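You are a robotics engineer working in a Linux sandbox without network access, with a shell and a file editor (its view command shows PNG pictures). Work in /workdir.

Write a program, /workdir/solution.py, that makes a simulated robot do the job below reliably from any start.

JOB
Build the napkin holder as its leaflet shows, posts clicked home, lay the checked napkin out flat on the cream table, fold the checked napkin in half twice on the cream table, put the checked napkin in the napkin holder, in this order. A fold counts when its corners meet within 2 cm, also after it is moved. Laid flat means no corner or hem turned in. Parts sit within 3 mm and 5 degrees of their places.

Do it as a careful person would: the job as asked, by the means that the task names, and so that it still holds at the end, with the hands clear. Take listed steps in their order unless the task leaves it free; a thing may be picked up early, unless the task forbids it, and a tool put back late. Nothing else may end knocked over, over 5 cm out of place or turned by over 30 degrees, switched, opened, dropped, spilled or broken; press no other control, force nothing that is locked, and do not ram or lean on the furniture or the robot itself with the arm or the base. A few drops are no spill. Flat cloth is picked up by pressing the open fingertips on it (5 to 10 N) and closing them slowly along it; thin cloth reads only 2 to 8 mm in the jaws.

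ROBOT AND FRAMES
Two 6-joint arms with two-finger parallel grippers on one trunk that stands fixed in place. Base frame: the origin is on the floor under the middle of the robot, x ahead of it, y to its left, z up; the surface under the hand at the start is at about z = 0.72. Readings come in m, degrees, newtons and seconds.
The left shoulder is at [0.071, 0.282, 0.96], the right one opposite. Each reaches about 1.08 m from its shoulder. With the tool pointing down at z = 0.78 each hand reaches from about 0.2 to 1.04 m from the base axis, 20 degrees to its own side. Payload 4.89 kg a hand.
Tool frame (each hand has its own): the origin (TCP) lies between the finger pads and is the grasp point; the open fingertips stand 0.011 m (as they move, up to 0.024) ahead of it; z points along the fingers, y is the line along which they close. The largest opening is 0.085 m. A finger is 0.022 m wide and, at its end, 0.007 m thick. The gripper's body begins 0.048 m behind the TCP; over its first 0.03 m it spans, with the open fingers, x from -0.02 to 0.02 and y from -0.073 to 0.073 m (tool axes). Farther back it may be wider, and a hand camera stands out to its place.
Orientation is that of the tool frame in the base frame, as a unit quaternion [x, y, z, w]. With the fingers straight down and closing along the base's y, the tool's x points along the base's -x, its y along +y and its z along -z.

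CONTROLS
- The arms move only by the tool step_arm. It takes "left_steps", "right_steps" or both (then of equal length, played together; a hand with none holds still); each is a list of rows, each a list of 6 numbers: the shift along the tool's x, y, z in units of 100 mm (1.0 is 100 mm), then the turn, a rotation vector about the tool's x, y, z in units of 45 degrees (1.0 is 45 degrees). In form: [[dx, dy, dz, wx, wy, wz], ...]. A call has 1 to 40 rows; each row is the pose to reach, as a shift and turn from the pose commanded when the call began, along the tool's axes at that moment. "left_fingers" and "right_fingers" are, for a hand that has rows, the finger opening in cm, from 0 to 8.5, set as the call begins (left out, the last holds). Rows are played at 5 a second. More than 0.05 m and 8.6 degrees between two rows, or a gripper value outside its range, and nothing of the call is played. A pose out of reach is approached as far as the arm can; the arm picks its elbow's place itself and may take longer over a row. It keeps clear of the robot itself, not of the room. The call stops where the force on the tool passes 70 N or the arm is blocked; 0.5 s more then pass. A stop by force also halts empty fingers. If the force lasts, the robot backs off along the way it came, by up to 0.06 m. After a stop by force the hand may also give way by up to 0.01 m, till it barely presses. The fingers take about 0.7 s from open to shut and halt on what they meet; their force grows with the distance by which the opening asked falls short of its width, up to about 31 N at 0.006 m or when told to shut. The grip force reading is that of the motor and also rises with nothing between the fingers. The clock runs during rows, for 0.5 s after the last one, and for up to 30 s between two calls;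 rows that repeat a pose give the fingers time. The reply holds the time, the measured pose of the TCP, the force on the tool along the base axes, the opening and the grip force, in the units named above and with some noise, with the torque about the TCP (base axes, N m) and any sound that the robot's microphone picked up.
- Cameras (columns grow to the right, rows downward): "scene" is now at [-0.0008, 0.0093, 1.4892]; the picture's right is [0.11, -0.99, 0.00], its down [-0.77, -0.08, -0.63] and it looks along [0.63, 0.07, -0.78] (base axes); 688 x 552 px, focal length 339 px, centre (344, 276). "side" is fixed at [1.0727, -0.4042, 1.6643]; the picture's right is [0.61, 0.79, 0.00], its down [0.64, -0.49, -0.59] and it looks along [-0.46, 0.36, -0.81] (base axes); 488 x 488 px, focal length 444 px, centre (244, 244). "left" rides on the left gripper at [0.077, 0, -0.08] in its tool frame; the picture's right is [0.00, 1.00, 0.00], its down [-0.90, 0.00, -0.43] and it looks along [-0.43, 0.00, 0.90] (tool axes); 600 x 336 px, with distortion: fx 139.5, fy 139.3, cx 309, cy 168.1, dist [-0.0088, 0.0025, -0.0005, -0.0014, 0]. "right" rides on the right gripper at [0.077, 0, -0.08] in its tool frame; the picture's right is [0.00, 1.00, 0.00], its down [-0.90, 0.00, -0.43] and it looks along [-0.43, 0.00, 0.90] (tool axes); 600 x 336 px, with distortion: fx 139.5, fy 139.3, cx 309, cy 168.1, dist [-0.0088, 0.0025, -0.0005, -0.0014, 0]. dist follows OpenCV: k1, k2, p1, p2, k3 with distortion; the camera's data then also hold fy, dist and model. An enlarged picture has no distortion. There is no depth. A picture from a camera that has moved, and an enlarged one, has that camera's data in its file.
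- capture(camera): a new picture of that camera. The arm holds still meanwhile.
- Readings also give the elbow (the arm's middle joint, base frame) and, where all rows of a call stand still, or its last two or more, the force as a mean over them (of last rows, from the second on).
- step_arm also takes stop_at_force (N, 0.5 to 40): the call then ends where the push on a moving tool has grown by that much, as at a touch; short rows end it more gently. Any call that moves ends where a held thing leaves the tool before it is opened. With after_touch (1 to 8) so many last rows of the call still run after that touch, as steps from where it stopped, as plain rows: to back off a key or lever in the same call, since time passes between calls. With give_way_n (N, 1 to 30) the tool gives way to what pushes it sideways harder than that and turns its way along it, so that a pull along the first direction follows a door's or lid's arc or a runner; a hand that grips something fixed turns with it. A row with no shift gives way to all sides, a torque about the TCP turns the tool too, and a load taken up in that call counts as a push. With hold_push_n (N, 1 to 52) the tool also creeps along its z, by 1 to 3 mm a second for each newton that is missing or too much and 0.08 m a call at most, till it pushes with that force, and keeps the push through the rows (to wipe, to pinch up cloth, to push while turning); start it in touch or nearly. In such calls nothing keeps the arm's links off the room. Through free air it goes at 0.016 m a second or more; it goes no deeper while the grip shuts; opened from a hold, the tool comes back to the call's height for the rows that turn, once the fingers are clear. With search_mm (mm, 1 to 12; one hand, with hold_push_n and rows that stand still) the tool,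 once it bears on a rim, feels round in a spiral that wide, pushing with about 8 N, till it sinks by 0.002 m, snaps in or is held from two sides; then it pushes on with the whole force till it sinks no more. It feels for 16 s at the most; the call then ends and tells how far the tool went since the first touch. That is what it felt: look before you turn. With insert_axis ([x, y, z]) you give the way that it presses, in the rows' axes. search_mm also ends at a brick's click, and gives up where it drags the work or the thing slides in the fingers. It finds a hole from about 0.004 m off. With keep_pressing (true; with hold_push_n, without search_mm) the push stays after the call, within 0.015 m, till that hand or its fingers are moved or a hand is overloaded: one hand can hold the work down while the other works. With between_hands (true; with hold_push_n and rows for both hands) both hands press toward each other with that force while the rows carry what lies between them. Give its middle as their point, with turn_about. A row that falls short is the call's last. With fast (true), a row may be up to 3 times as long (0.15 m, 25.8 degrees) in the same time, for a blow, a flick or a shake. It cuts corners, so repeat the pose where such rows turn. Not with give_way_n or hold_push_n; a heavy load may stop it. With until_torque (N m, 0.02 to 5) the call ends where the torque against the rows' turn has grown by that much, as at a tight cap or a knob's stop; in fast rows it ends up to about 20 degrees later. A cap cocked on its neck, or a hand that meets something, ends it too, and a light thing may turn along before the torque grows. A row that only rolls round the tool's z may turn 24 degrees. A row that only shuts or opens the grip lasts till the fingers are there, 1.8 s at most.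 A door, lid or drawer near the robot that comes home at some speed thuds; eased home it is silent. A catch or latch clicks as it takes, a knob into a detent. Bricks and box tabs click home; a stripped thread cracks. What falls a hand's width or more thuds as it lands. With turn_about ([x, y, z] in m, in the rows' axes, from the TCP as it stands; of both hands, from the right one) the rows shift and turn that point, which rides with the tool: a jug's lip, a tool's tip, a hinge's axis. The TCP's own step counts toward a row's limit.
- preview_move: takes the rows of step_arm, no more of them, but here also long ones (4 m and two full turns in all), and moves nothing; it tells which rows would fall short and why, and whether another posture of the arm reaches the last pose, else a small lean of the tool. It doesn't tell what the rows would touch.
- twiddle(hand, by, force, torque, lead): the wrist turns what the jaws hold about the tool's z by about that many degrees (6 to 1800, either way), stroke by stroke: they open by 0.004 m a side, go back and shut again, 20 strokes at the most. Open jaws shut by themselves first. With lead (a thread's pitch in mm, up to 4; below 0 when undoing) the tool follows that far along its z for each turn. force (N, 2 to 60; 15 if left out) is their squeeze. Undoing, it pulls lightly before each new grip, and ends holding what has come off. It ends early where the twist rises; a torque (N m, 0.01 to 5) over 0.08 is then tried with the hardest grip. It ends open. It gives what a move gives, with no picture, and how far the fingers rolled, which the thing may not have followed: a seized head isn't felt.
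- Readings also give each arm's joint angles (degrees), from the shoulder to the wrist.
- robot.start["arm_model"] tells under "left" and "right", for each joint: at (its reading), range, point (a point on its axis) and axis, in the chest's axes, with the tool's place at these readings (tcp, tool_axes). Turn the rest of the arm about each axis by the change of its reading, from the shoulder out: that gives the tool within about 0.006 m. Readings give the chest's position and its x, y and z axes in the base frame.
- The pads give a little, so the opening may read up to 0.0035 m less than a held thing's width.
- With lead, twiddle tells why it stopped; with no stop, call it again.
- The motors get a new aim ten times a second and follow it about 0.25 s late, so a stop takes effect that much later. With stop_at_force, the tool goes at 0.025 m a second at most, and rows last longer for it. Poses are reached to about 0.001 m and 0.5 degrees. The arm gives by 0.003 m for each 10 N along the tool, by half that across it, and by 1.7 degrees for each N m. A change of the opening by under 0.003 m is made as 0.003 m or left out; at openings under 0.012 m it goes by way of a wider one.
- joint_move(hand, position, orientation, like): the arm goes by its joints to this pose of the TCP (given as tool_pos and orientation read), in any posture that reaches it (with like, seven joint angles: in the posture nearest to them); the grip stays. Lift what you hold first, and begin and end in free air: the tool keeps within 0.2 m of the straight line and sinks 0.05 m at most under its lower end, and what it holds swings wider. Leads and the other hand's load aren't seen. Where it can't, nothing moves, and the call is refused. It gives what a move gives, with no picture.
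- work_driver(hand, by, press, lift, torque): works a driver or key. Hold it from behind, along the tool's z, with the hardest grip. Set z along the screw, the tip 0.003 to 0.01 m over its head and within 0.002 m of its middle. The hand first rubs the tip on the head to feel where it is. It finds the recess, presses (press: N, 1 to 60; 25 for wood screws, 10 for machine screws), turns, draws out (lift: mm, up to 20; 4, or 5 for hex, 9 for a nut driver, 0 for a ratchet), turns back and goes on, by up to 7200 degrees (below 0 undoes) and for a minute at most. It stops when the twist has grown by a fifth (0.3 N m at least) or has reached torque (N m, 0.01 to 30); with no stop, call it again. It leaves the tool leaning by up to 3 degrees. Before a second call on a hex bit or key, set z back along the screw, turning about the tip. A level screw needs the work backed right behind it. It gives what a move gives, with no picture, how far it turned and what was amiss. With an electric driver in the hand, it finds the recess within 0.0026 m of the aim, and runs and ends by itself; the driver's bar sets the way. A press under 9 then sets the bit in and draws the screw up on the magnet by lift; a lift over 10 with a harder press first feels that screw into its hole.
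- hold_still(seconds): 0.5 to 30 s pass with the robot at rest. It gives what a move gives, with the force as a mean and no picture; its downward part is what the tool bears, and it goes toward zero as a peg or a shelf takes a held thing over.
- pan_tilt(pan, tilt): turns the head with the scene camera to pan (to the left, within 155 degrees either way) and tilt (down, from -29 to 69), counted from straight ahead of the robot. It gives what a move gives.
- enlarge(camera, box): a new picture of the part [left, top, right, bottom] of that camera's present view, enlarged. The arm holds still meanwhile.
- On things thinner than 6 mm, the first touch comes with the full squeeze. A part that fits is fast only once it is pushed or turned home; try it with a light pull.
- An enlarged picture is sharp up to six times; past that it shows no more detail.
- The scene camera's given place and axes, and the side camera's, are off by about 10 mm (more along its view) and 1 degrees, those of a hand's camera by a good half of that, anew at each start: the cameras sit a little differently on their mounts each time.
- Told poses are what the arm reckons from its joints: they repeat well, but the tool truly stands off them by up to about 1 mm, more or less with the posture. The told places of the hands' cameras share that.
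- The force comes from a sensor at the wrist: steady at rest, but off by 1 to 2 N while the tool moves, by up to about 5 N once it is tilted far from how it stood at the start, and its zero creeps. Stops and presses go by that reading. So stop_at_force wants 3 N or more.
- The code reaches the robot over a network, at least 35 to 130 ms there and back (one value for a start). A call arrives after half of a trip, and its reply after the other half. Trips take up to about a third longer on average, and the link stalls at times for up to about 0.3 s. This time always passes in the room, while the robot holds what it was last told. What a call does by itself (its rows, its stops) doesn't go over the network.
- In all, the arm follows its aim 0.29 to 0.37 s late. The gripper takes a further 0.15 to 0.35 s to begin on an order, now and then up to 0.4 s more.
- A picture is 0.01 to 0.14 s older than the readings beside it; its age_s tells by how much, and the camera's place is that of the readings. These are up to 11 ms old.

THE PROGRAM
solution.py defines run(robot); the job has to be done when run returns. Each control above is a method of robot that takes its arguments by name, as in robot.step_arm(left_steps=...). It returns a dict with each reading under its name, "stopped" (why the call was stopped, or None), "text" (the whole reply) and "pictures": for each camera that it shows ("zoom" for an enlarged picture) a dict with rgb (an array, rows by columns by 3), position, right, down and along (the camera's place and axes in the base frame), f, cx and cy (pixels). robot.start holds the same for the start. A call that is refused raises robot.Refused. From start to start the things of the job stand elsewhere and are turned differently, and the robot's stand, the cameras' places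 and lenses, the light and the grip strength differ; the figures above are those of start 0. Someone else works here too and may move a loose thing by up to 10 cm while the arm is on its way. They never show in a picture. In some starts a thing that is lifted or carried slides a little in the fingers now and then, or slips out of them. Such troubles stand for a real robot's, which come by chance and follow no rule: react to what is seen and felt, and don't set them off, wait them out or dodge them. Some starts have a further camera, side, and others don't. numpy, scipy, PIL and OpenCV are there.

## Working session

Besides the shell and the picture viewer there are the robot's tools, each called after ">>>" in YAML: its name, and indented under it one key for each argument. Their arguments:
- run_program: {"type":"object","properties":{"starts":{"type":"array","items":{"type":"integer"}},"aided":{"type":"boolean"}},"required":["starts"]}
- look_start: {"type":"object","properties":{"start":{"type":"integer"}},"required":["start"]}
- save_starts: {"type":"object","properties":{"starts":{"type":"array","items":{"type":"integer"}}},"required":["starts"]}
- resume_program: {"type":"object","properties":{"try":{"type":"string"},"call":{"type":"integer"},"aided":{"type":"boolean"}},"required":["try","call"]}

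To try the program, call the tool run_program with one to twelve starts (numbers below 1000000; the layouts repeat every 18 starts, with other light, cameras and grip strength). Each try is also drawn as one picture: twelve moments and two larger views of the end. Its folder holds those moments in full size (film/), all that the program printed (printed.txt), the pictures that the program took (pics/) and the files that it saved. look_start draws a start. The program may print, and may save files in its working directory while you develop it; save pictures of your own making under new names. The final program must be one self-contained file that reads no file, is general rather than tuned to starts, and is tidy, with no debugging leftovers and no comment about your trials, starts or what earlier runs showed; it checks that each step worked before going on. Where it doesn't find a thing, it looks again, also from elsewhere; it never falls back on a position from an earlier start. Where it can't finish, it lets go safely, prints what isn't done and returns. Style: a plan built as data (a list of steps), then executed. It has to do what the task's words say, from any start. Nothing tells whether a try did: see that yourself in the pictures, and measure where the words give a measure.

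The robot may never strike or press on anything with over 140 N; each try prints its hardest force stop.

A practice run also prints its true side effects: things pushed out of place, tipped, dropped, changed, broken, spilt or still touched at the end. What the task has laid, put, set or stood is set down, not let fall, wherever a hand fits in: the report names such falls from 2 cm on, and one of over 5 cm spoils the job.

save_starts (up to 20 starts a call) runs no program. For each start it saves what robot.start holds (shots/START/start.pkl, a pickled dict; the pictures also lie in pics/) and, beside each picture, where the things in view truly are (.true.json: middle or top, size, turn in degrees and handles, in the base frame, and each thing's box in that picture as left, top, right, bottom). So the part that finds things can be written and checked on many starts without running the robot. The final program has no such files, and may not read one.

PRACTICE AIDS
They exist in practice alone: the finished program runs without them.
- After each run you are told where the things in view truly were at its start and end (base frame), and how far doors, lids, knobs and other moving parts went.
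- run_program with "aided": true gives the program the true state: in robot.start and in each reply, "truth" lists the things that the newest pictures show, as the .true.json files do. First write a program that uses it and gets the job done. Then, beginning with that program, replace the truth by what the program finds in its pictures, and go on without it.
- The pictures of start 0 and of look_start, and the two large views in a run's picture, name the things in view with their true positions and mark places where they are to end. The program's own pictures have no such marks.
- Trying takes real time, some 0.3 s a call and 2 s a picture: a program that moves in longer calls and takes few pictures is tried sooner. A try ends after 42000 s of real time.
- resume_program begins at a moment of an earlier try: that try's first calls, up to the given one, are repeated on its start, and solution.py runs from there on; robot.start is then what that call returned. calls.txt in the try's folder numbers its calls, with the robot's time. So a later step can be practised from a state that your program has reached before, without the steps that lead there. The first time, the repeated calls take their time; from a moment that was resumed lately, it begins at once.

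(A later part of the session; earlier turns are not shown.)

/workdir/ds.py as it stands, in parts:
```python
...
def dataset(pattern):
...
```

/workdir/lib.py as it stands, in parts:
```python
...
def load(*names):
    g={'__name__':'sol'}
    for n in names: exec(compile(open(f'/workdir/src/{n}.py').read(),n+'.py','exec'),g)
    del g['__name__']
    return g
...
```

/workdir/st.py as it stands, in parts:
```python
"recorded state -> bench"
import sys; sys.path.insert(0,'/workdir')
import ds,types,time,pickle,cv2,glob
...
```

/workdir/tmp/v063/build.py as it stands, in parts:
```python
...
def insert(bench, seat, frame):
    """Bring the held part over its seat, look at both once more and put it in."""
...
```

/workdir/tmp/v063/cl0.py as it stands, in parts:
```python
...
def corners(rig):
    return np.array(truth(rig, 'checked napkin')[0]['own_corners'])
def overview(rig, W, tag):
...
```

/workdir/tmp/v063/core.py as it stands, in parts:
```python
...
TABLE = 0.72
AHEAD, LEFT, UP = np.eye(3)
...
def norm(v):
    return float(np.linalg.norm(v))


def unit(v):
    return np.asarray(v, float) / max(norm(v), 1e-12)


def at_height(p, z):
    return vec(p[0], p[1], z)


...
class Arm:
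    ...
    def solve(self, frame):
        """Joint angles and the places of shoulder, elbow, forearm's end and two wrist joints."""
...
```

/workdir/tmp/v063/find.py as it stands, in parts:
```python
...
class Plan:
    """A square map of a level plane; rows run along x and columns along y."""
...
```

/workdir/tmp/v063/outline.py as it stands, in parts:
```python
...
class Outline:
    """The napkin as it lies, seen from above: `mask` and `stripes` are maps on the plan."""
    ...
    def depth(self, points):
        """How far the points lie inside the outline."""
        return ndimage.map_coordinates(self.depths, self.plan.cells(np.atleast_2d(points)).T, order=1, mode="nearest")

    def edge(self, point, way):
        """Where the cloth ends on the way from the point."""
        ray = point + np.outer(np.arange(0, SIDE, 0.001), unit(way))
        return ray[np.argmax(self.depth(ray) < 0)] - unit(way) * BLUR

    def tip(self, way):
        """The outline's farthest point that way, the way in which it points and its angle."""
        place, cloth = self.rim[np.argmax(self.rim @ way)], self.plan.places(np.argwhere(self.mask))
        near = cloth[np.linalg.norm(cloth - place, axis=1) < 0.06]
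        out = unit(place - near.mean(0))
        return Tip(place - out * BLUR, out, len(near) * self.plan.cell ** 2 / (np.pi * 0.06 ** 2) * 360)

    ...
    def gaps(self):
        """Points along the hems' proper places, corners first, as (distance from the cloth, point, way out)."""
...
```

```bash
cd /workdir; cat > tmp/fl.py <<'E'
import sys; sys.path.insert(0,'/workdir')
from st import *
import re
out=[]
for run in ('062','063'):
  for d in sorted(glob.glob(f'/workdir/runs/{run}_start*')):
    for l in open(d+'/log.txt'):
        m=re.match(r'   >> cloth (\d+) #(\d+) a=([\d.]+)',l)
        if m and float(m[3])>.925:
            n=int(m[1])
            for name,nap,v,c,s in dataset(f'{d}/d{n:03d}_cloth.pkl'):
                out.append((f'{d}/c{n:03d}.jpg',at_height(s['middle'],TABLE),nap.mask,nap.stripes,s['truth']))
pickle.dump(out,open('/workdir/tmp/flats.pk','wb')); print(len(out))
E
time python3 tmp/fl.py
cat > tmp/fl2.py <<'E'
import sys; sys.path.insert(0,'/workdir')
from st import *
def local(n):
    C=n.corners; mid=C.mean(0); res=[]
    for k,c in enumerate(C):
        rows=[]
        for o in (C[k-1],C[k-3]):
            al=unit(o-c); out=unit(np.cross(UP,al)); out*=np.sign(out@(c-mid))
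            s=np.arange(0.055,0.16,0.01); e=np.array([(n.edge(c+al*t-out*0.06,out)-c)@out for t in s])
            slope,off=np.polyfit(s,e,1); rows.append((out-al*slope,off))
        res.append(c+np.linalg.solve([rows[0][0],rows[1][0],UP],(rows[0][1],rows[1][1],0)))
    return np.array(res)
for f,m,mask,st,t in pickle.load(open('/workdir/tmp/flats.pk','rb')):
    n=Outline(Plan(m,.45,.002,TABLE+.003),mask,st); G_=np.array([x[0] for x in n.gaps()])
    if G_.max()>.026: continue
    L=local(n); c=np.array(t['own_corners']); order=[np.linalg.norm(c[:,:2]-p[:2],axis=1).argmin() for p in n.corners]
    tips=[n.tip(unit(p-n.corners.mean(0))) for p in n.corners]; T=np.array([x.place for x in tips])
    r=lambda a:np.round(1000*np.array(a)).astype(int).tolist()
    print(f.split('start')[1][:-4],'F' if n.flat else '-',f'{n.share:.3f}','g',r(G_[:4]),r(G_.max()),'loc',r(-n.depth(L)),'ang',[round(x.angle) for x in tips],'side',r(np.linalg.norm(T-np.roll(T,1,0),axis=1).min()),'dg',r([norm(T[0]-T[2]),norm(T[1]-T[3])]),''.join(map(str,order)),'z',r(c[order,2]-TABLE),t['top_z'])
E
python3 tmp/fl2.py
```

```text
188
84/c089 - 0.976 g [8, 9, 16, 12] 16 loc [6, 3, 18, -3] ang [113, 111, 128, 94] side 305 dg [428, 449] 3012 z [1, 1, 27, 5] 0.747
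84/c090 - 0.971 g [7, 13, 1, 12] 13 loc [6, 3, 4, 2] ang [111, 109, 98, 111] side 307 dg [456, 432] 0123 z [1, 24, 4, 1] 0.744
84/c091 - 0.958 g [13, 6, 14, 8] 14 loc [4, 3, 7, 1] ang [109, 105, 118, 100] side 305 dg [427, 454] 3012 z [1, 1, 25, 5] 0.745
84/c092 F 0.989 g [7, 3, 10, -2] 10 loc [2, -4, -1, -3] ang [102, 104, 107, 97] side 316 dg [454, 449] 3012 z [1, 1, 16, 5] 0.736
84/c093 - 0.948 g [12, 5, 10, 9] 12 loc [4, -5, 4, 0] ang [102, 103, 104, 98] side 310 dg [458, 431] 3012 z [1, 1, 20, 5] 0.74
84/c099 - 0.978 g [7, 8, 16, 4] 16 loc [9, -6, 14, -6] ang [106, 99, 124, 101] side 307 dg [446, 442] 3210 z [2, 6, 5, 8] 0.73
84/c100 - 0.976 g [9, -2, 22, 2] 22 loc [1, -4, 16, -3] ang [101, 98, 127, 105] side 307 dg [445, 446] 3210 z [3, 6, 6, 4] 0.73
84/c110 - 0.961 g [13, 3, 8, 4] 13 loc [-2, -3, -2, -1] ang [98, 100, 96, 102] side 314 dg [462, 434] 2103 z [7, 12, 7, 4] 0.732
84/c113 - 0.951 g [9, 9, 14, 14] 14 loc [1, -4, 5, 4] ang [102, 105, 104, 107] side 307 dg [453, 424] 0123 z [1, 2, 7, 21] 0.741
84/c117 - 0.956 g [7, 16, 4, 20] 20 loc [-2, 7, -2, 3] ang [100, 104, 98, 101] side 297 dg [448, 430] 1230 z [3, 8, 8, 3] 0.736
84/c118 - 0.962 g [7, 5, 8, 8] 9 loc [-4, 3, -3, 4] ang [101, 102, 97, 86] side 307 dg [441, 455] 1230 z [3, 6, 8, 1] 0.734
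85/c095 - 0.968 g [11, 4, 26, 9] 26 loc [1, 0, 11, 6] ang [109, 95, 103, 111] side 293 dg [422, 454] 3210 z [21, 8, 8, 17] 0.741
85/c096 F 0.984 g [2, 4, 8, 8] 8 loc [0, 2, 2, 1] ang [98, 102, 96, 99] side 314 dg [454, 446] 0321 z [15, 21, 6, 10] 0.741
85/c097 F 0.993 g [8, -3, 9, 0] 9 loc [4, -5, 1, -2] ang [106, 93, 107, 98] side 316 dg [447, 460] 3210 z [22, 4, 1, 15] 0.742
86/c071 - 0.986 g [7, 5, 18, 6] 18 loc [1, -4, 9, 5] ang [106, 99, 118, 104] side 308 dg [430, 455] 0123 z [2, 1, 8, 3] 0.736
86/c072 F 0.998 g [5, -2, 5, 5] 5 loc [2, -6, -2, -2] ang [105, 98, 96, 103] side 315 dg [460, 448] 0123 z [1, 1, 7, 4] 0.727
86/c073 F 0.984 g [4, 0, 7, 9] 9 loc [0, -4, -3, -3] ang [100, 99, 97, 100] side 309 dg [461, 442] 0123 z [1, 1, 8, 4] 0.728
86/c077 - 0.983 g [8, 12, 1, 3] 12 loc [-1, 1, -4, 0] ang [102, 102, 95, 104] side 305 dg [454, 446] 0321 z [4, 2, 2, 1] 0.728
86/c078 - 0.982 g [3, 11, 4, 4] 11 loc [-4, 6, -6, 3] ang [99, 105, 97, 102] side 311 dg [442, 460] 0321 z [3, 2, 3, 1] 0.729
86/c091 - 0.979 g [4, 18, 11, 8] 18 loc [-5, 13, 1, -1] ang [99, 119, 101, 101] side 304 dg [450, 435] 0321 z [8, 1, 4, 1] 0.731
86/c092 - 0.989 g [16, 5, 3, 3] 16 loc [7, 2, 0, -3] ang [116, 101, 105, 100] side 307 dg [438, 459] 3210 z [1, 6, 1, 7] 0.731
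86/c093 - 0.949 g [6, 11, 10, 19] 19 loc [3, 5, -3, 12] ang [102, 111, 94, 119] side 300 dg [451, 428] 2103 z [5, 1, 8, 1] 0.732
86/c094 - 0.975 g [16, 4, 9, 2] 16 loc [12, -2, 0, 0] ang [115, 98, 105, 104] side 305 dg [446, 448] 3210 z [1, 6, 1, 7] 0.729
86/c095 - 0.931 g [19, 15, 9, 5] 23 loc [14, 3, 2, 0] ang [115, 96, 104, 102] side 303 dg [439, 438] 3210 z [1, 3, 1, 9] 0.734
86/c099 - 0.978 g [4, 2, 7, 18] 18 loc [-2, -4, 2, 12] ang [104, 98, 102, 123] side 307 dg [454, 437] 0123 z [8, 9, 1, 10] 0.731
86/c100 - 0.949 g [13, 2, 16, 15] 16 loc [7, -6, -2, 5] ang [105, 98, 98, 117] side 308 dg [460, 421] 0123 z [6, 8, 1, 12] 0.732
86/c103 - 1.000 g [13, -4, 9, 1] 13 loc [8, -5, 4, -3] ang [120, 93, 108, 98] side 314 dg [447, 453] 3210 z [1, 7, 1, 16] 0.736
86/c104 - 0.996 g [12, -3, 7, 2] 12 loc [10, 0, -2, -3] ang [119, 95, 103, 99] side 316 dg [452, 450] 3210 z [1, 7, 1, 16] 0.736
86/c105 - 0.938 g [14, 9, 6, 16] 16 loc [-5, -4, -4, 11] ang [90, 91, 100, 117] side 309 dg [441, 436] 2103 z [17, 1, 14, 1] 0.74
87/c125 - 0.991 g [13, -2, 18, 4] 18 loc [7, -5, 14, 0] ang [114, 96, 133, 101] side 309 dg [434, 454] 1230 z [13, 4, 1, 7] 0.733
88/c080 - 0.988 g [13, 8, 1, 11] 13 loc [2, 2, -5, 4] ang [114, 107, 97, 110] side 306 dg [443, 446] 3012 z [1, 6, 5, 1] 0.733
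89/c094 - 0.994 g [-2, 9, 3, 12] 12 loc [-7, 4, -5, 7] ang [97, 105, 96, 110] side 313 dg [448, 454] 3012 z [9, 1, 3, 15] 0.735
89/c095 - 0.948 g [10, 6, 14, 5] 14 loc [-5, -3, 10, -6] ang [96, 95, 109, 99] side 311 dg [459, 431] 0123 z [1, 2, 14, 9] 0.734
89/c099 - 0.957 g [4, 7, 13, 7] 18 loc [3, -3, 0, -3] ang [108, 100, 102, 92] side 309 dg [436, 456] 2103 z [1, 1, 1, 24] 0.744
89/c111 - 0.985 g [8, 10, 18, 8] 18 loc [2, -2, 12, 2] ang [113, 109, 121, 109] side 303 dg [432, 447] 1230 z [10, 19, 14, 5] 0.739
89/c112 F 0.988 g [8, 8, 8, 5] 8 loc [-1, 6, 4, 6] ang [111, 116, 108, 109] side 314 dg [444, 448] 1230 z [13, 19, 10, 5] 0.739
89/c113 - 0.954 g [13, 12, 13, 11] 13 loc [8, 5, 5, 5] ang [117, 114, 110, 106] side 299 dg [429, 445] 1230 z [12, 19, 10, 1] 0.739
89/c114 F 0.993 g [9, 5, 5, 5] 9 loc [0, 6, 3, 5] ang [107, 109, 105, 110] side 315 dg [453, 444] 2301 z [18, 10, 1, 12] 0.738
89/c115 F 0.994 g [4, 7, 5, 5] 7 loc [3, -3, 5, 4] ang [110, 103, 110, 103] side 316 dg [443, 459] 1230 z [12, 16, 10, 1] 0.736
92/c081 - 0.991 g [13, 2, 7, 0] 13 loc [5, 0, 3, -5] ang [105, 108, 97, 101] side 310 dg [456, 446] 3012 z [4, 9, 1, 1] 0.734
92/c082 - 0.966 g [4, 6, 5, 14] 14 loc [-3, -1, -5, 6] ang [109, 97, 103, 107] side 309 dg [432, 462] 0123 z [9, 1, 1, 2] 0.732
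92/c083 - 0.970 g [11, 6, 8, 10] 13 loc [5, -2, 3, -5] ang [108, 108, 103, 99] side 308 dg [454, 434] 3012 z [2, 9, 1, 1] 0.733
92/c084 F 1.005 g [5, 1, 4, 4] 5 loc [3, -5, 3, -4] ang [109, 103, 100, 104] side 317 dg [457, 450] 3012 z [1, 9, 2, 1] 0.731
92/c085 - 0.988 g [12, 0, 5, 1] 12 loc [5, -7, 0, -1] ang [109, 102, 101, 103] side 311 dg [459, 445] 3012 z [1, 8, 1, 1] 0.731
92/c086 F 1.008 g [5, 3, 4, 5] 5 loc [4, -5, 4, -3] ang [112, 105, 102, 102] side 315 dg [455, 449] 3012 z [1, 7, 1, 1] 0.73
92/c087 F 1.011 g [4, 1, 3, 7] 7 loc [3, -3, -2, -1] ang [110, 104, 99, 106] side 318 dg [461, 447] 3012 z [1, 7, 1, 1] 0.73
93/c084 - 0.988 g [4, 19, 22, 3] 22 loc [-5, 5, 19, -2] ang [96, 118, 123, 99] side 295 dg [439, 442] 1230 z [3, 1, 2, 1] 0.733
93/c085 - 0.978 g [4, 7, 5, 25] 25 loc [0, -5, 1, 13] ang [98, 96, 104, 121] side 292 dg [450, 434] 0123 z [1, 3, 1, 3] 0.732
93/c092 - 0.925 g [7, 23, 24, 8] 24 loc [-5, -3, -2, 4] ang [96, 99, 95, 98] side 298 dg [440, 433] 2103 z [6, 6, 3, 19] 0.739
93/c093 - 0.983 g [12, 16, 1, 6] 16 loc [13, 2, -5, -2] ang [112, 97, 100, 105] side 306 dg [442, 448] 3210 z [25, 7, 11, 7] 0.745
93/c094 - 1.008 g [2, -1, 3, 11] 11 loc [-5, -4, -5, 12] ang [95, 99, 101, 108] side 311 dg [461, 447] 2103 z [6, 11, 4, 25] 0.745
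93/c095 F 1.016 g [-3, 3, 6, -2] 6 loc [-4, -4, 7, -5] ang [98, 102, 107, 93] side 320 dg [452, 462] 1032 z [11, 4, 20, 6] 0.74
93/c096 F 1.013 g [-2, -2, 3, 7] 7 loc [-5, -4, -5, 8] ang [91, 100, 102, 106] side 317 dg [462, 450] 2103 z [6, 11, 5, 19] 0.739
95/c078 - 0.948 g [6, 19, 8, 25] 25 loc [1, -3, 3, 15] ang [107, 100, 99, 120] side 301 dg [438, 428] 0123 z [1, 10, 15, 1] 0.735
95/c079 - 0.981 g [9, 1, 20, 1] 20 loc [-2, -2, 11, -2] ang [99, 98, 117, 104] side 309 dg [444, 446] 1230 z [11, 9, 1, 1] 0.733
95/c080 - 0.939 g [8, 10, 6, 24] 24 loc [0, 3, -1, 14] ang [107, 97, 96, 115] side 296 dg [429, 448] 0123 z [1, 11, 9, 1] 0.733
95/c087 F 0.992 g [2, 6, 4, 3] 6 loc [2, -4, 5, -3] ang [102, 94, 100, 98] side 318 dg [457, 450] 1230 z [4, 8, 1, 11] 0.731
95/c089 - 0.932 g [5, 6, 25, 16] 25 loc [-2, -1, 6, 9] ang [99, 106, 103, 101] side 289 dg [443, 430] 3012 z [3, 11, 1, 4] 0.737
95/c090 - 0.965 g [9, 3, 4, 16] 16 loc [-1, -5, -3, 3] ang [100, 97, 98, 108] side 306 dg [461, 432] 2301 z [5, 4, 4, 2] 0.729
95/c091 F 0.993 g [3, 3, 7, 5] 7 loc [-2, -4, 4, -4] ang [99, 100, 106, 101] side 315 dg [452, 451] 3012 z [3, 5, 1, 6] 0.73
95/c092 F 0.981 g [6, 2, 9, 7] 9 loc [-3, -4, 4, 3] ang [101, 99, 100, 101] side 309 dg [454, 444] 3012 z [4, 6, 1, 6] 0.728
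95/c116 - 0.967 g [19, 9, 8, 4] 19 loc [12, -3, 2, -4] ang [130, 103, 102, 98] side 307 dg [436, 446] 3210 z [1, 1, 12, 1] 0.732
95/c117 - 0.957 g [8, 7, 4, 13] 13 loc [0, 1, -4, 3] ang [107, 100, 100, 108] side 311 dg [437, 453] 2103 z [1, 12, 1, 9] 0.732
100/c073 F 0.989 g [9, 6, 9, 4] 9 loc [0, -1, -2, -3] ang [98, 107, 102, 102] side 312 dg [453, 444] 1032 z [3, 4, 1, 1] 0.731
101/c072 - 0.986 g [8, 6, 8, 10] 11 loc [6, -3, -3, 2] ang [115, 105, 99, 100] side 310 dg [443, 452] 3012 z [-4, 1, 6, 1] 0.735
101/c073 F 0.990 g [6, 3, 7, 6] 7 loc [3, -3, -2, -2] ang [112, 103, 99, 101] side 314 dg [445, 457] 3012 z [1, 1, 6, 1] 0.731
101/c084 F 1.005 g [5, 5, 6, 4] 6 loc [1, -4, 1, 2] ang [105, 106, 106, 105] side 316 dg [454, 448] 3012 z [1, 3, 3, 4] 0.73
102/c074 - 0.979 g [18, 9, 13, 10] 18 loc [9, 5, 9, -2] ang [121, 112, 112, 109] side 303 dg [432, 439] 3012 z [0, 2, 1, 1] 0.737
102/c075 - 0.999 g [17, 4, 3, 3] 17 loc [7, -4, 1, -1] ang [117, 106, 100, 107] side 306 dg [448, 448] 3012 z [1, 1, 8, 1] 0.731
102/c076 F 1.011 g [10, 1, 4, 1] 10 loc [8, -5, -2, -1] ang [120, 100, 100, 105] side 317 dg [454, 452] 3012 z [1, 1, 8, 1] 0.73
102/c077 F 1.016 g [1, 4, 3, 4] 4 loc [0, 3, -3, -1] ang [105, 105, 104, 102] side 319 dg [451, 459] 2301 z [1, 2, 1, 8] 0.729
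102/c078 F 1.006 g [7, 3, 4, 3] 7 loc [0, -2, 2, -1] ang [105, 106, 102, 104] side 318 dg [456, 449] 3012 z [2, 1, 7, 1] 0.729
104/c069 - 0.926 g [17, 2, 9, 14] 19 loc [-2, -3, 4, -10] ang [96, 97, 98, 95] side 301 dg [460, 424] 2301 z [1, 8, 1, 8] 0.739
104/c070 - 0.949 g [7, 18, 0, 12] 18 loc [-5, 4, -5, -3] ang [97, 99, 96, 99] side 310 dg [428, 460] 1230 z [7, 1, 8, 1] 0.732
105/c080 - 0.989 g [4, 11, 4, 13] 13 loc [-3, 6, -4, 4] ang [105, 105, 101, 103] side 309 dg [445, 444] 0321 z [2, 1, 1, 1] 0.734
105/c083 - 0.992 g [7, 3, 25, 12] 25 loc [-3, -1, 16, 7] ang [108, 101, 129, 108] side 296 dg [425, 452] 0321 z [1, 1, 1, 1] 0.734
105/c084 - 0.989 g [3, 9, 4, 19] 19 loc [-2, 0, 6, 7] ang [108, 101, 108, 110] side 307 dg [440, 448] 0321 z [1, 1, 1, 1] 0.733
105/c085 - 0.927 g [19, 23, 5, 8] 23 loc [2, -1, 2, 3] ang [102, 103, 102, 109] side 295 dg [440, 431] 1032 z [-14, -27, 1, 1] 0.727
105/c086 - 1.013 g [10, 4, 6, 3] 10 loc [7, 2, 2, 2] ang [109, 111, 101, 107] side 314 dg [451, 450] 1032 z [1, 5, 1, 1] 0.73
106/c081 - 0.991 g [9, 9, 16, 2] 16 loc [4, 4, 11, -4] ang [106, 107, 125, 93] side 301 dg [440, 446] 1230 z [2, 3, 1, 13] 0.733
106/c082 - 0.991 g [5, 8, 25, 3] 25 loc [3, 3, 18, -1] ang [102, 104, 113, 106] side 288 dg [439, 447] 1230 z [4, 3, 1, 13] 0.736
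106/c083 - 0.984 g [16, 8, 24, 18] 24 loc [10, 2, 16, 11] ang [113, 105, 113, 130] side 293 dg [427, 435] 1230 z [1, 1, 1, 17] 0.737
106/c084 - 0.979 g [6, 12, 23, 3] 23 loc [5, -2, 15, -2] ang [105, 106, 113, 104] side 290 dg [441, 442] 1230 z [7, 1, 1, 12] 0.733
106/c087 - 0.980 g [10, 6, 26, 10] 26 loc [7, -3, 17, 6] ang [106, 103, 118, 113] side 293 dg [434, 441] 1230 z [1, 2, 1, 11] 0.736
106/c088 - 0.960 g [8, 10, 25, 4] 25 loc [4, -1, 12, -1] ang [103, 105, 108, 103] side 289 dg [442, 437] 1230 z [2, 2, 2, 12] 0.733
106/c090 - 0.967 g [12, 23, 24, 7] 24 loc [4, 6, 16, 3] ang [102, 112, 123, 108] side 294 dg [434, 429] 1230 z [4, 1, 1, 11] 0.734
106/c092 - 0.968 g [7, 20, 21, 4] 21 loc [9, 7, 16, 3] ang [103, 112, 123, 93] side 295 dg [438, 433] 1230 z [5, 1, 1, 11] 0.735
106/c093 - 0.983 g [19, 7, 14, 16] 19 loc [16, 2, 14, -3] ang [123, 107, 115, 99] side 293 dg [430, 437] 3012 z [1, 11, 1, 1] 0.736
106/c094 - 0.976 g [19, 21, 5, 16] 21 loc [-2, 17, 0, 5] ang [105, 119, 109, 109] side 298 dg [432, 435] 2301 z [1, 1, 11, 4] 0.736
106/c095 - 0.970 g [24, 18, 24, 13] 24 loc [14, 5, 16, 5] ang [123, 105, 125, 115] side 291 dg [419, 432] 1230 z [1, 1, 1, 13] 0.738
106/c096 - 0.985 g [16, 9, 21, 6] 21 loc [7, -3, 16, 5] ang [111, 100, 123, 108] side 295 dg [426, 448] 1230 z [5, 3, 1, 12] 0.732
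106/c097 - 1.001 g [6, 22, 5, 8] 22 loc [2, 17, 5, 5] ang [100, 121, 112, 104] side 296 dg [445, 441] 2301 z [1, 1, 12, 5] 0.732
106/c098 - 0.997 g [11, 19, 7, 6] 19 loc [2, 17, 6, 0] ang [103, 124, 114, 98] side 301 dg [441, 442] 2301 z [3, 1, 13, 7] 0.733
106/c099 - 0.971 g [24, 10, 22, 16] 24 loc [9, -4, 16, 9] ang [112, 95, 126, 122] side 283 dg [419, 440] 1230 z [1, 12, 1, 14] 0.746
106/c100 - 0.957 g [10, 10, 24, 6] 24 loc [6, 0, 13, 3] ang [101, 98, 113, 111] side 291 dg [442, 435] 1230 z [4, 12, 1, 12] 0.734
106/c101 - 0.976 g [8, 22, 11, 19] 22 loc [-4, 12, 3, 16] ang [99, 118, 116, 121] side 295 dg [438, 427] 2301 z [14, 1, 9, 1] 0.738
106/c102 - 0.999 g [4, 21, 3, 4] 21 loc [-5, 17, -2, 3] ang [97, 125, 104, 103] side 298 dg [449, 443] 2301 z [14, 1, 13, 5] 0.734
106/c103 - 0.999 g [4, 21, 5, 5] 21 loc [-4, 19, -1, 2] ang [98, 128, 109, 101] side 303 dg [447, 444] 2301 z [14, 1, 13, 5] 0.734
106/c104 - 0.975 g [22, 9, 6, 10] 22 loc [19, 0, -2, -5] ang [129, 107, 95, 100] side 296 dg [435, 444] 3012 z [1, 13, 4, 14] 0.734
106/c105 - 0.972 g [20, 9, 13, 17] 20 loc [18, 0, 11, -3] ang [125, 108, 117, 89] side 281 dg [422, 445] 3012 z [1, 12, 1, 9] 0.738
106/c106 - 0.967 g [24, 4, 12, 8] 24 loc [17, -2, 4, 2] ang [128, 105, 107, 103] side 292 dg [430, 444] 3012 z [1, 9, 3, 6] 0.733
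107/c072 - 0.990 g [5, 20, 4, 6] 20 loc [-3, 13, 0, -4] ang [98, 120, 107, 93] side 304 dg [454, 435] 2103 z [1, 1, 1, 12] 0.736
107/c073 F 0.993 g [4, 9, 5, 5] 9 loc [-3, 2, -3, -2] ang [101, 106, 107, 95] side 316 dg [452, 447] 2103 z [1, 3, 1, 12] 0.735
96/c070 - 0.981 g [10, 7, 12, 11] 12 loc [5, -5, -2, 5] ang [116, 101, 105, 105] side 305 dg [438, 445] 0123 z [1, 1, 1, 2] 0.733
96/c071 - 0.975 g [13, 0, 15, 5] 15 loc [4, -4, -5, 5] ang [110, 99, 94, 108] side 308 dg [455, 437] 0123 z [1, 1, 1, 3] 0.733
96/c072 - 0.978 g [11, 4, 9, 6] 11 loc [6, -4, 2, 0] ang [112, 103, 100, 101] side 312 dg [456, 438] 0123 z [1, 2, 1, 3] 0.731
96/c073 - 0.996 g [5, 10, 11, 12] 12 loc [1, 5, 8, 6] ang [102, 111, 114, 113] side 311 dg [434, 452] 3012 z [4, 1, 1, 1] 0.737
96/c074 - 0.952 g [10, 8, 7, 16] 16 loc [3, 4, 4, 5] ang [112, 98, 113, 102] side 307 dg [423, 460] 2301 z [1, 5, 1, 4] 0.73
96/c075 - 0.945 g [9, 5, 23, 12] 23 loc [2, 4, 2, 2] ang [113, 101, 110, 101] side 300 dg [421, 457] 0123 z [1, 4, 1, 5] 0.735
96/c076 - 0.986 g [8, 7, 13, 8] 13 loc [-2, -2, 5, 7] ang [107, 101, 114, 107] side 302 dg [434, 451] 0123 z [3, 1, 1, 2] 0.731
96/c077 F 0.983 g [7, 9, 5, 3] 9 loc [2, 3, 4, -4] ang [100, 111, 99, 104] side 315 dg [462, 437] 1230 z [2, 1, 4, 5] 0.729
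96/c091 - 0.995 g [10, 5, 14, 4] 14 loc [4, 3, 12, 0] ang [111, 110, 112, 103] side 314 dg [444, 446] 3012 z [13, 6, 8, 1] 0.733
96/c092 - 0.959 g [11, 13, 5, 6] 13 loc [-3, 3, 2, 7] ang [105, 104, 108, 102] side 309 dg [436, 452] 2301 z [1, 11, 5, 7] 0.731
96/c094 F 0.990 g [5, 7, 10, 8] 10 loc [3, 5, 7, 0] ang [106, 110, 108, 105] side 308 dg [448, 443] 3012 z [13, 2, 1, 1] 0.735
97/c077 - 0.980 g [7, 6, 14, 4] 14 loc [-2, 2, 4, 2] ang [98, 113, 107, 108] side 312 dg [456, 436] 3012 z [1, 1, 5, 9] 0.729
97/c078 F 0.986 g [6, 4, 6, 10] 10 loc [-2, 3, -1, 4] ang [106, 101, 113, 102] side 311 dg [434, 464] 2301 z [9, 1, 1, 2] 0.729
98/c074 F 0.983 g [7, 7, 5, 2] 7 loc [1, 3, 2, -3] ang [97, 108, 99, 98] side 316 dg [455, 446] 1230 z [20, 1, 8, 1] 0.74
98/c098 - 0.948 g [23, 12, 11, 9] 23 loc [5, -3, -2, 5] ang [106, 110, 102, 115] side 298 dg [454, 417] 2301 z [3, 12, 1, 17] 0.737
98/c103 - 0.999 g [7, 9, 13, 10] 13 loc [2, 5, 12, 3] ang [109, 111, 122, 106] side 305 dg [435, 449] 3012 z [11, 1, 16, 1] 0.736
98/c104 - 0.970 g [7, 12, 17, 6] 17 loc [2, 9, -3, 0] ang [104, 118, 96, 107] side 297 dg [460, 426] 0123 z [1, 17, 1, 11] 0.737
98/c106 - 0.957 g [13, 15, 14, 11] 15 loc [-2, 15, -3, 6] ang [98, 121, 105, 116] side 306 dg [450, 420] 2301 z [1, 7, 1, 17] 0.737
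98/c108 - 0.959 g [14, 12, 9, 8] 14 loc [-1, 10, 3, 5] ang [100, 116, 105, 113] side 307 dg [450, 429] 2301 z [1, 10, 1, 17] 0.737
99/c073 - 0.984 g [10, 13, 12, 13] 13 loc [2, 8, 7, 5] ang [101, 118, 107, 111] side 305 dg [441, 434] 3012 z [6, 15, 1, 1] 0.735
99/c074 F 0.997 g [5, 2, 4, 5] 5 loc [1, -3, 5, -2] ang [100, 103, 105, 104] side 318 dg [458, 448] 3012 z [8, 5, 2, 2] 0.729
99/c102 - 0.964 g [10, 8, 10, 9] 10 loc [4, 2, 3, 0] ang [111, 101, 104, 105] side 309 dg [436, 451] 1032 z [1, 7, 1, 1] 0.732
99/c103 - 0.979 g [10, 8, 5, 6] 10 loc [-3, 3, 3, -3] ang [101, 113, 107, 100] side 310 dg [451, 441] 2103 z [1, 1, 5, 1] 0.73
99/c104 F 0.999 g [9, 6, 2, 5] 9 loc [5, 2, -2, 0] ang [115, 107, 101, 106] side 314 dg [450, 450] 1032 z [1, 4, 1, 1] 0.729
99/c105 F 1.002 g [5, 7, 7, 4] 7 loc [0, 3, 2, -1] ang [106, 114, 108, 102] side 317 dg [450, 450] 2103 z [1, 1, 4, 1] 0.728
real	0m19.567s
user	0m17.271s
sys	0m1.545s
```

```bash
cd /workdir; for d in runs/062_start{89,92,93} runs/063_start*; do grep -E '>> (cloth|crease)' $d/log.txt | grep -B1 -A1 crease | grep cloth | cut -c1-150 | sed "s/^/${d#*start}/"; done
```

```text
89   >> cloth 116 #1043 a=0.494 box=0.340x0.167 open=0.47 top=0.744  d=[337, 18, 328, 11, 332, 333] z=[5, 1, 18, 15]
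89   >> cloth 117 #1062 a=0.502 box=0.339x0.168 open=0.48 top=0.741  d=[337, 18, 328, 11, 332, 333] z=[5, 1, 18, 15]
89   >> cloth 118 #1083 a=0.270 box=0.180x0.173 open=0.26 top=0.747  d=[16, 22, 21, 22, 31, 6] z=[1, 1, 22, 1]
89   >> cloth 119 #1091 a=0.272 box=0.184x0.174 open=0.27 top=0.748  d=[19, 20, 20, 22, 33, 3] z=[1, 1, 20, 1]
89   >> cloth 121 #1111 a=0.263 box=0.178x0.177 open=0.26 top=0.778  d=[14, 55, 47, 27, 61, 14] z=[58, 44, 26, 32]
89   >> cloth 122 #1118 a=0.267 box=0.179x0.179 open=0.26 top=0.777  d=[14, 57, 50, 27, 63, 14] z=[57, 43, 26, 31]
92   >> cloth 88 #689 a=0.505 box=0.339x0.169 open=0.49 top=0.74  d=[6, 332, 9, 333, 332, 333] z=[1, 2, 11, 12]
92   >> cloth 89 #705 a=0.498 box=0.335x0.175 open=0.48 top=0.737  d=[5, 331, 8, 331, 330, 332] z=[1, 3, 12, 12]
92   >> cloth 90 #726 a=0.270 box=0.193x0.173 open=0.27 top=0.752  d=[18, 12, 48, 40, 8, 57] z=[2, 1, 2, 14]
92   >> cloth 91 #734 a=0.272 box=0.192x0.175 open=0.27 top=0.751  d=[17, 8, 57, 39, 18, 55] z=[4, 1, 1, 14]
92   >> cloth 93 #753 a=0.251 box=0.180x0.167 open=0.25 top=0.768  d=[13, 16, 44, 41, 4, 31] z=[13, 13, 13, 26]
92   >> cloth 94 #760 a=0.262 box=0.188x0.169 open=0.26 top=0.766  d=[13, 18, 46, 40, 6, 31] z=[14, 13, 13, 26]
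93   >> cloth 97 #785 a=0.518 box=0.341x0.169 open=0.52 top=0.744  d=[336, 8, 320, 29, 338, 319] z=[1, 1, 9, 24]
93   >> cloth 98 #802 a=0.519 box=0.341x0.168 open=0.52 top=0.744  d=[336, 8, 320, 29, 338, 319] z=[1, 1, 9, 24]
93   >> cloth 99 #823 a=0.276 box=0.185x0.183 open=0.27 top=0.738  d=[33, 6, 42, 42, 37, 40] z=[1, 1, 6, 1]
93   >> cloth 100 #830 a=0.276 box=0.187x0.182 open=0.28 top=0.736  d=[33, 8, 44, 45, 38, 43] z=[1, 1, 6, 1]
93   >> cloth 102 #850 a=0.247 box=0.173x0.163 open=0.24 top=0.768  d=[18, 17, 19, 24, 34, 18] z=[29, 33, 27, 15]
93   >> cloth 103 #857 a=0.251 box=0.178x0.162 open=0.25 top=0.757  d=[19, 18, 20, 24, 35, 18] z=[29, 32, 26, 14]
102   >> cloth 84 #586 a=0.265 box=0.191x0.179 open=0.26 top=0.761  d=[5, 65, 46, 21, 66, 19] z=[16, 13, 18, 16]
102   >> cloth 85 #594 a=0.270 box=0.190x0.186 open=0.27 top=0.762  d=[6, 65, 35, 31, 66, 30] z=[18, 14, 18, 17]
105   >> cloth 92 #594 a=0.255 box=0.178x0.168 open=0.25 top=0.762  d=[7, 10, 12, 23, 13, 21] z=[19, 13, 13, 13]
105   >> cloth 93 #602 a=0.261 box=0.178x0.176 open=0.26 top=0.755  d=[7, 18, 12, 32, 21, 30] z=[19, 13, 13, 13]
96   >> cloth 83 #603 a=0.247 box=0.183x0.154 open=0.24 top=0.761  d=[29, 7, 40, 18, 36, 34] z=[16, 14, 15, 13]
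96   >> cloth 84 #611 a=0.246 box=0.185x0.153 open=0.24 top=0.756  d=[29, 8, 41, 18, 37, 34] z=[16, 14, 15, 13]
97   >> cloth 84 #510 a=0.241 box=0.170x0.168 open=0.24 top=0.764  d=[13, 35, 50, 10, 42, 23] z=[15, 20, 13, 13]
97   >> cloth 85 #520 a=0.244 box=0.174x0.166 open=0.24 top=0.762  d=[11, 36, 50, 9, 43, 20] z=[15, 19, 13, 13]
99   >> cloth 80 #547 a=0.253 box=0.178x0.169 open=0.25 top=0.766  d=[12, 39, 57, 26, 51, 31] z=[13, 15, 13, 18]
99   >> cloth 81 #557 a=0.256 box=0.183x0.168 open=0.25 top=0.756  d=[12, 39, 59, 30, 50, 35] z=[13, 15, 13, 19]
```

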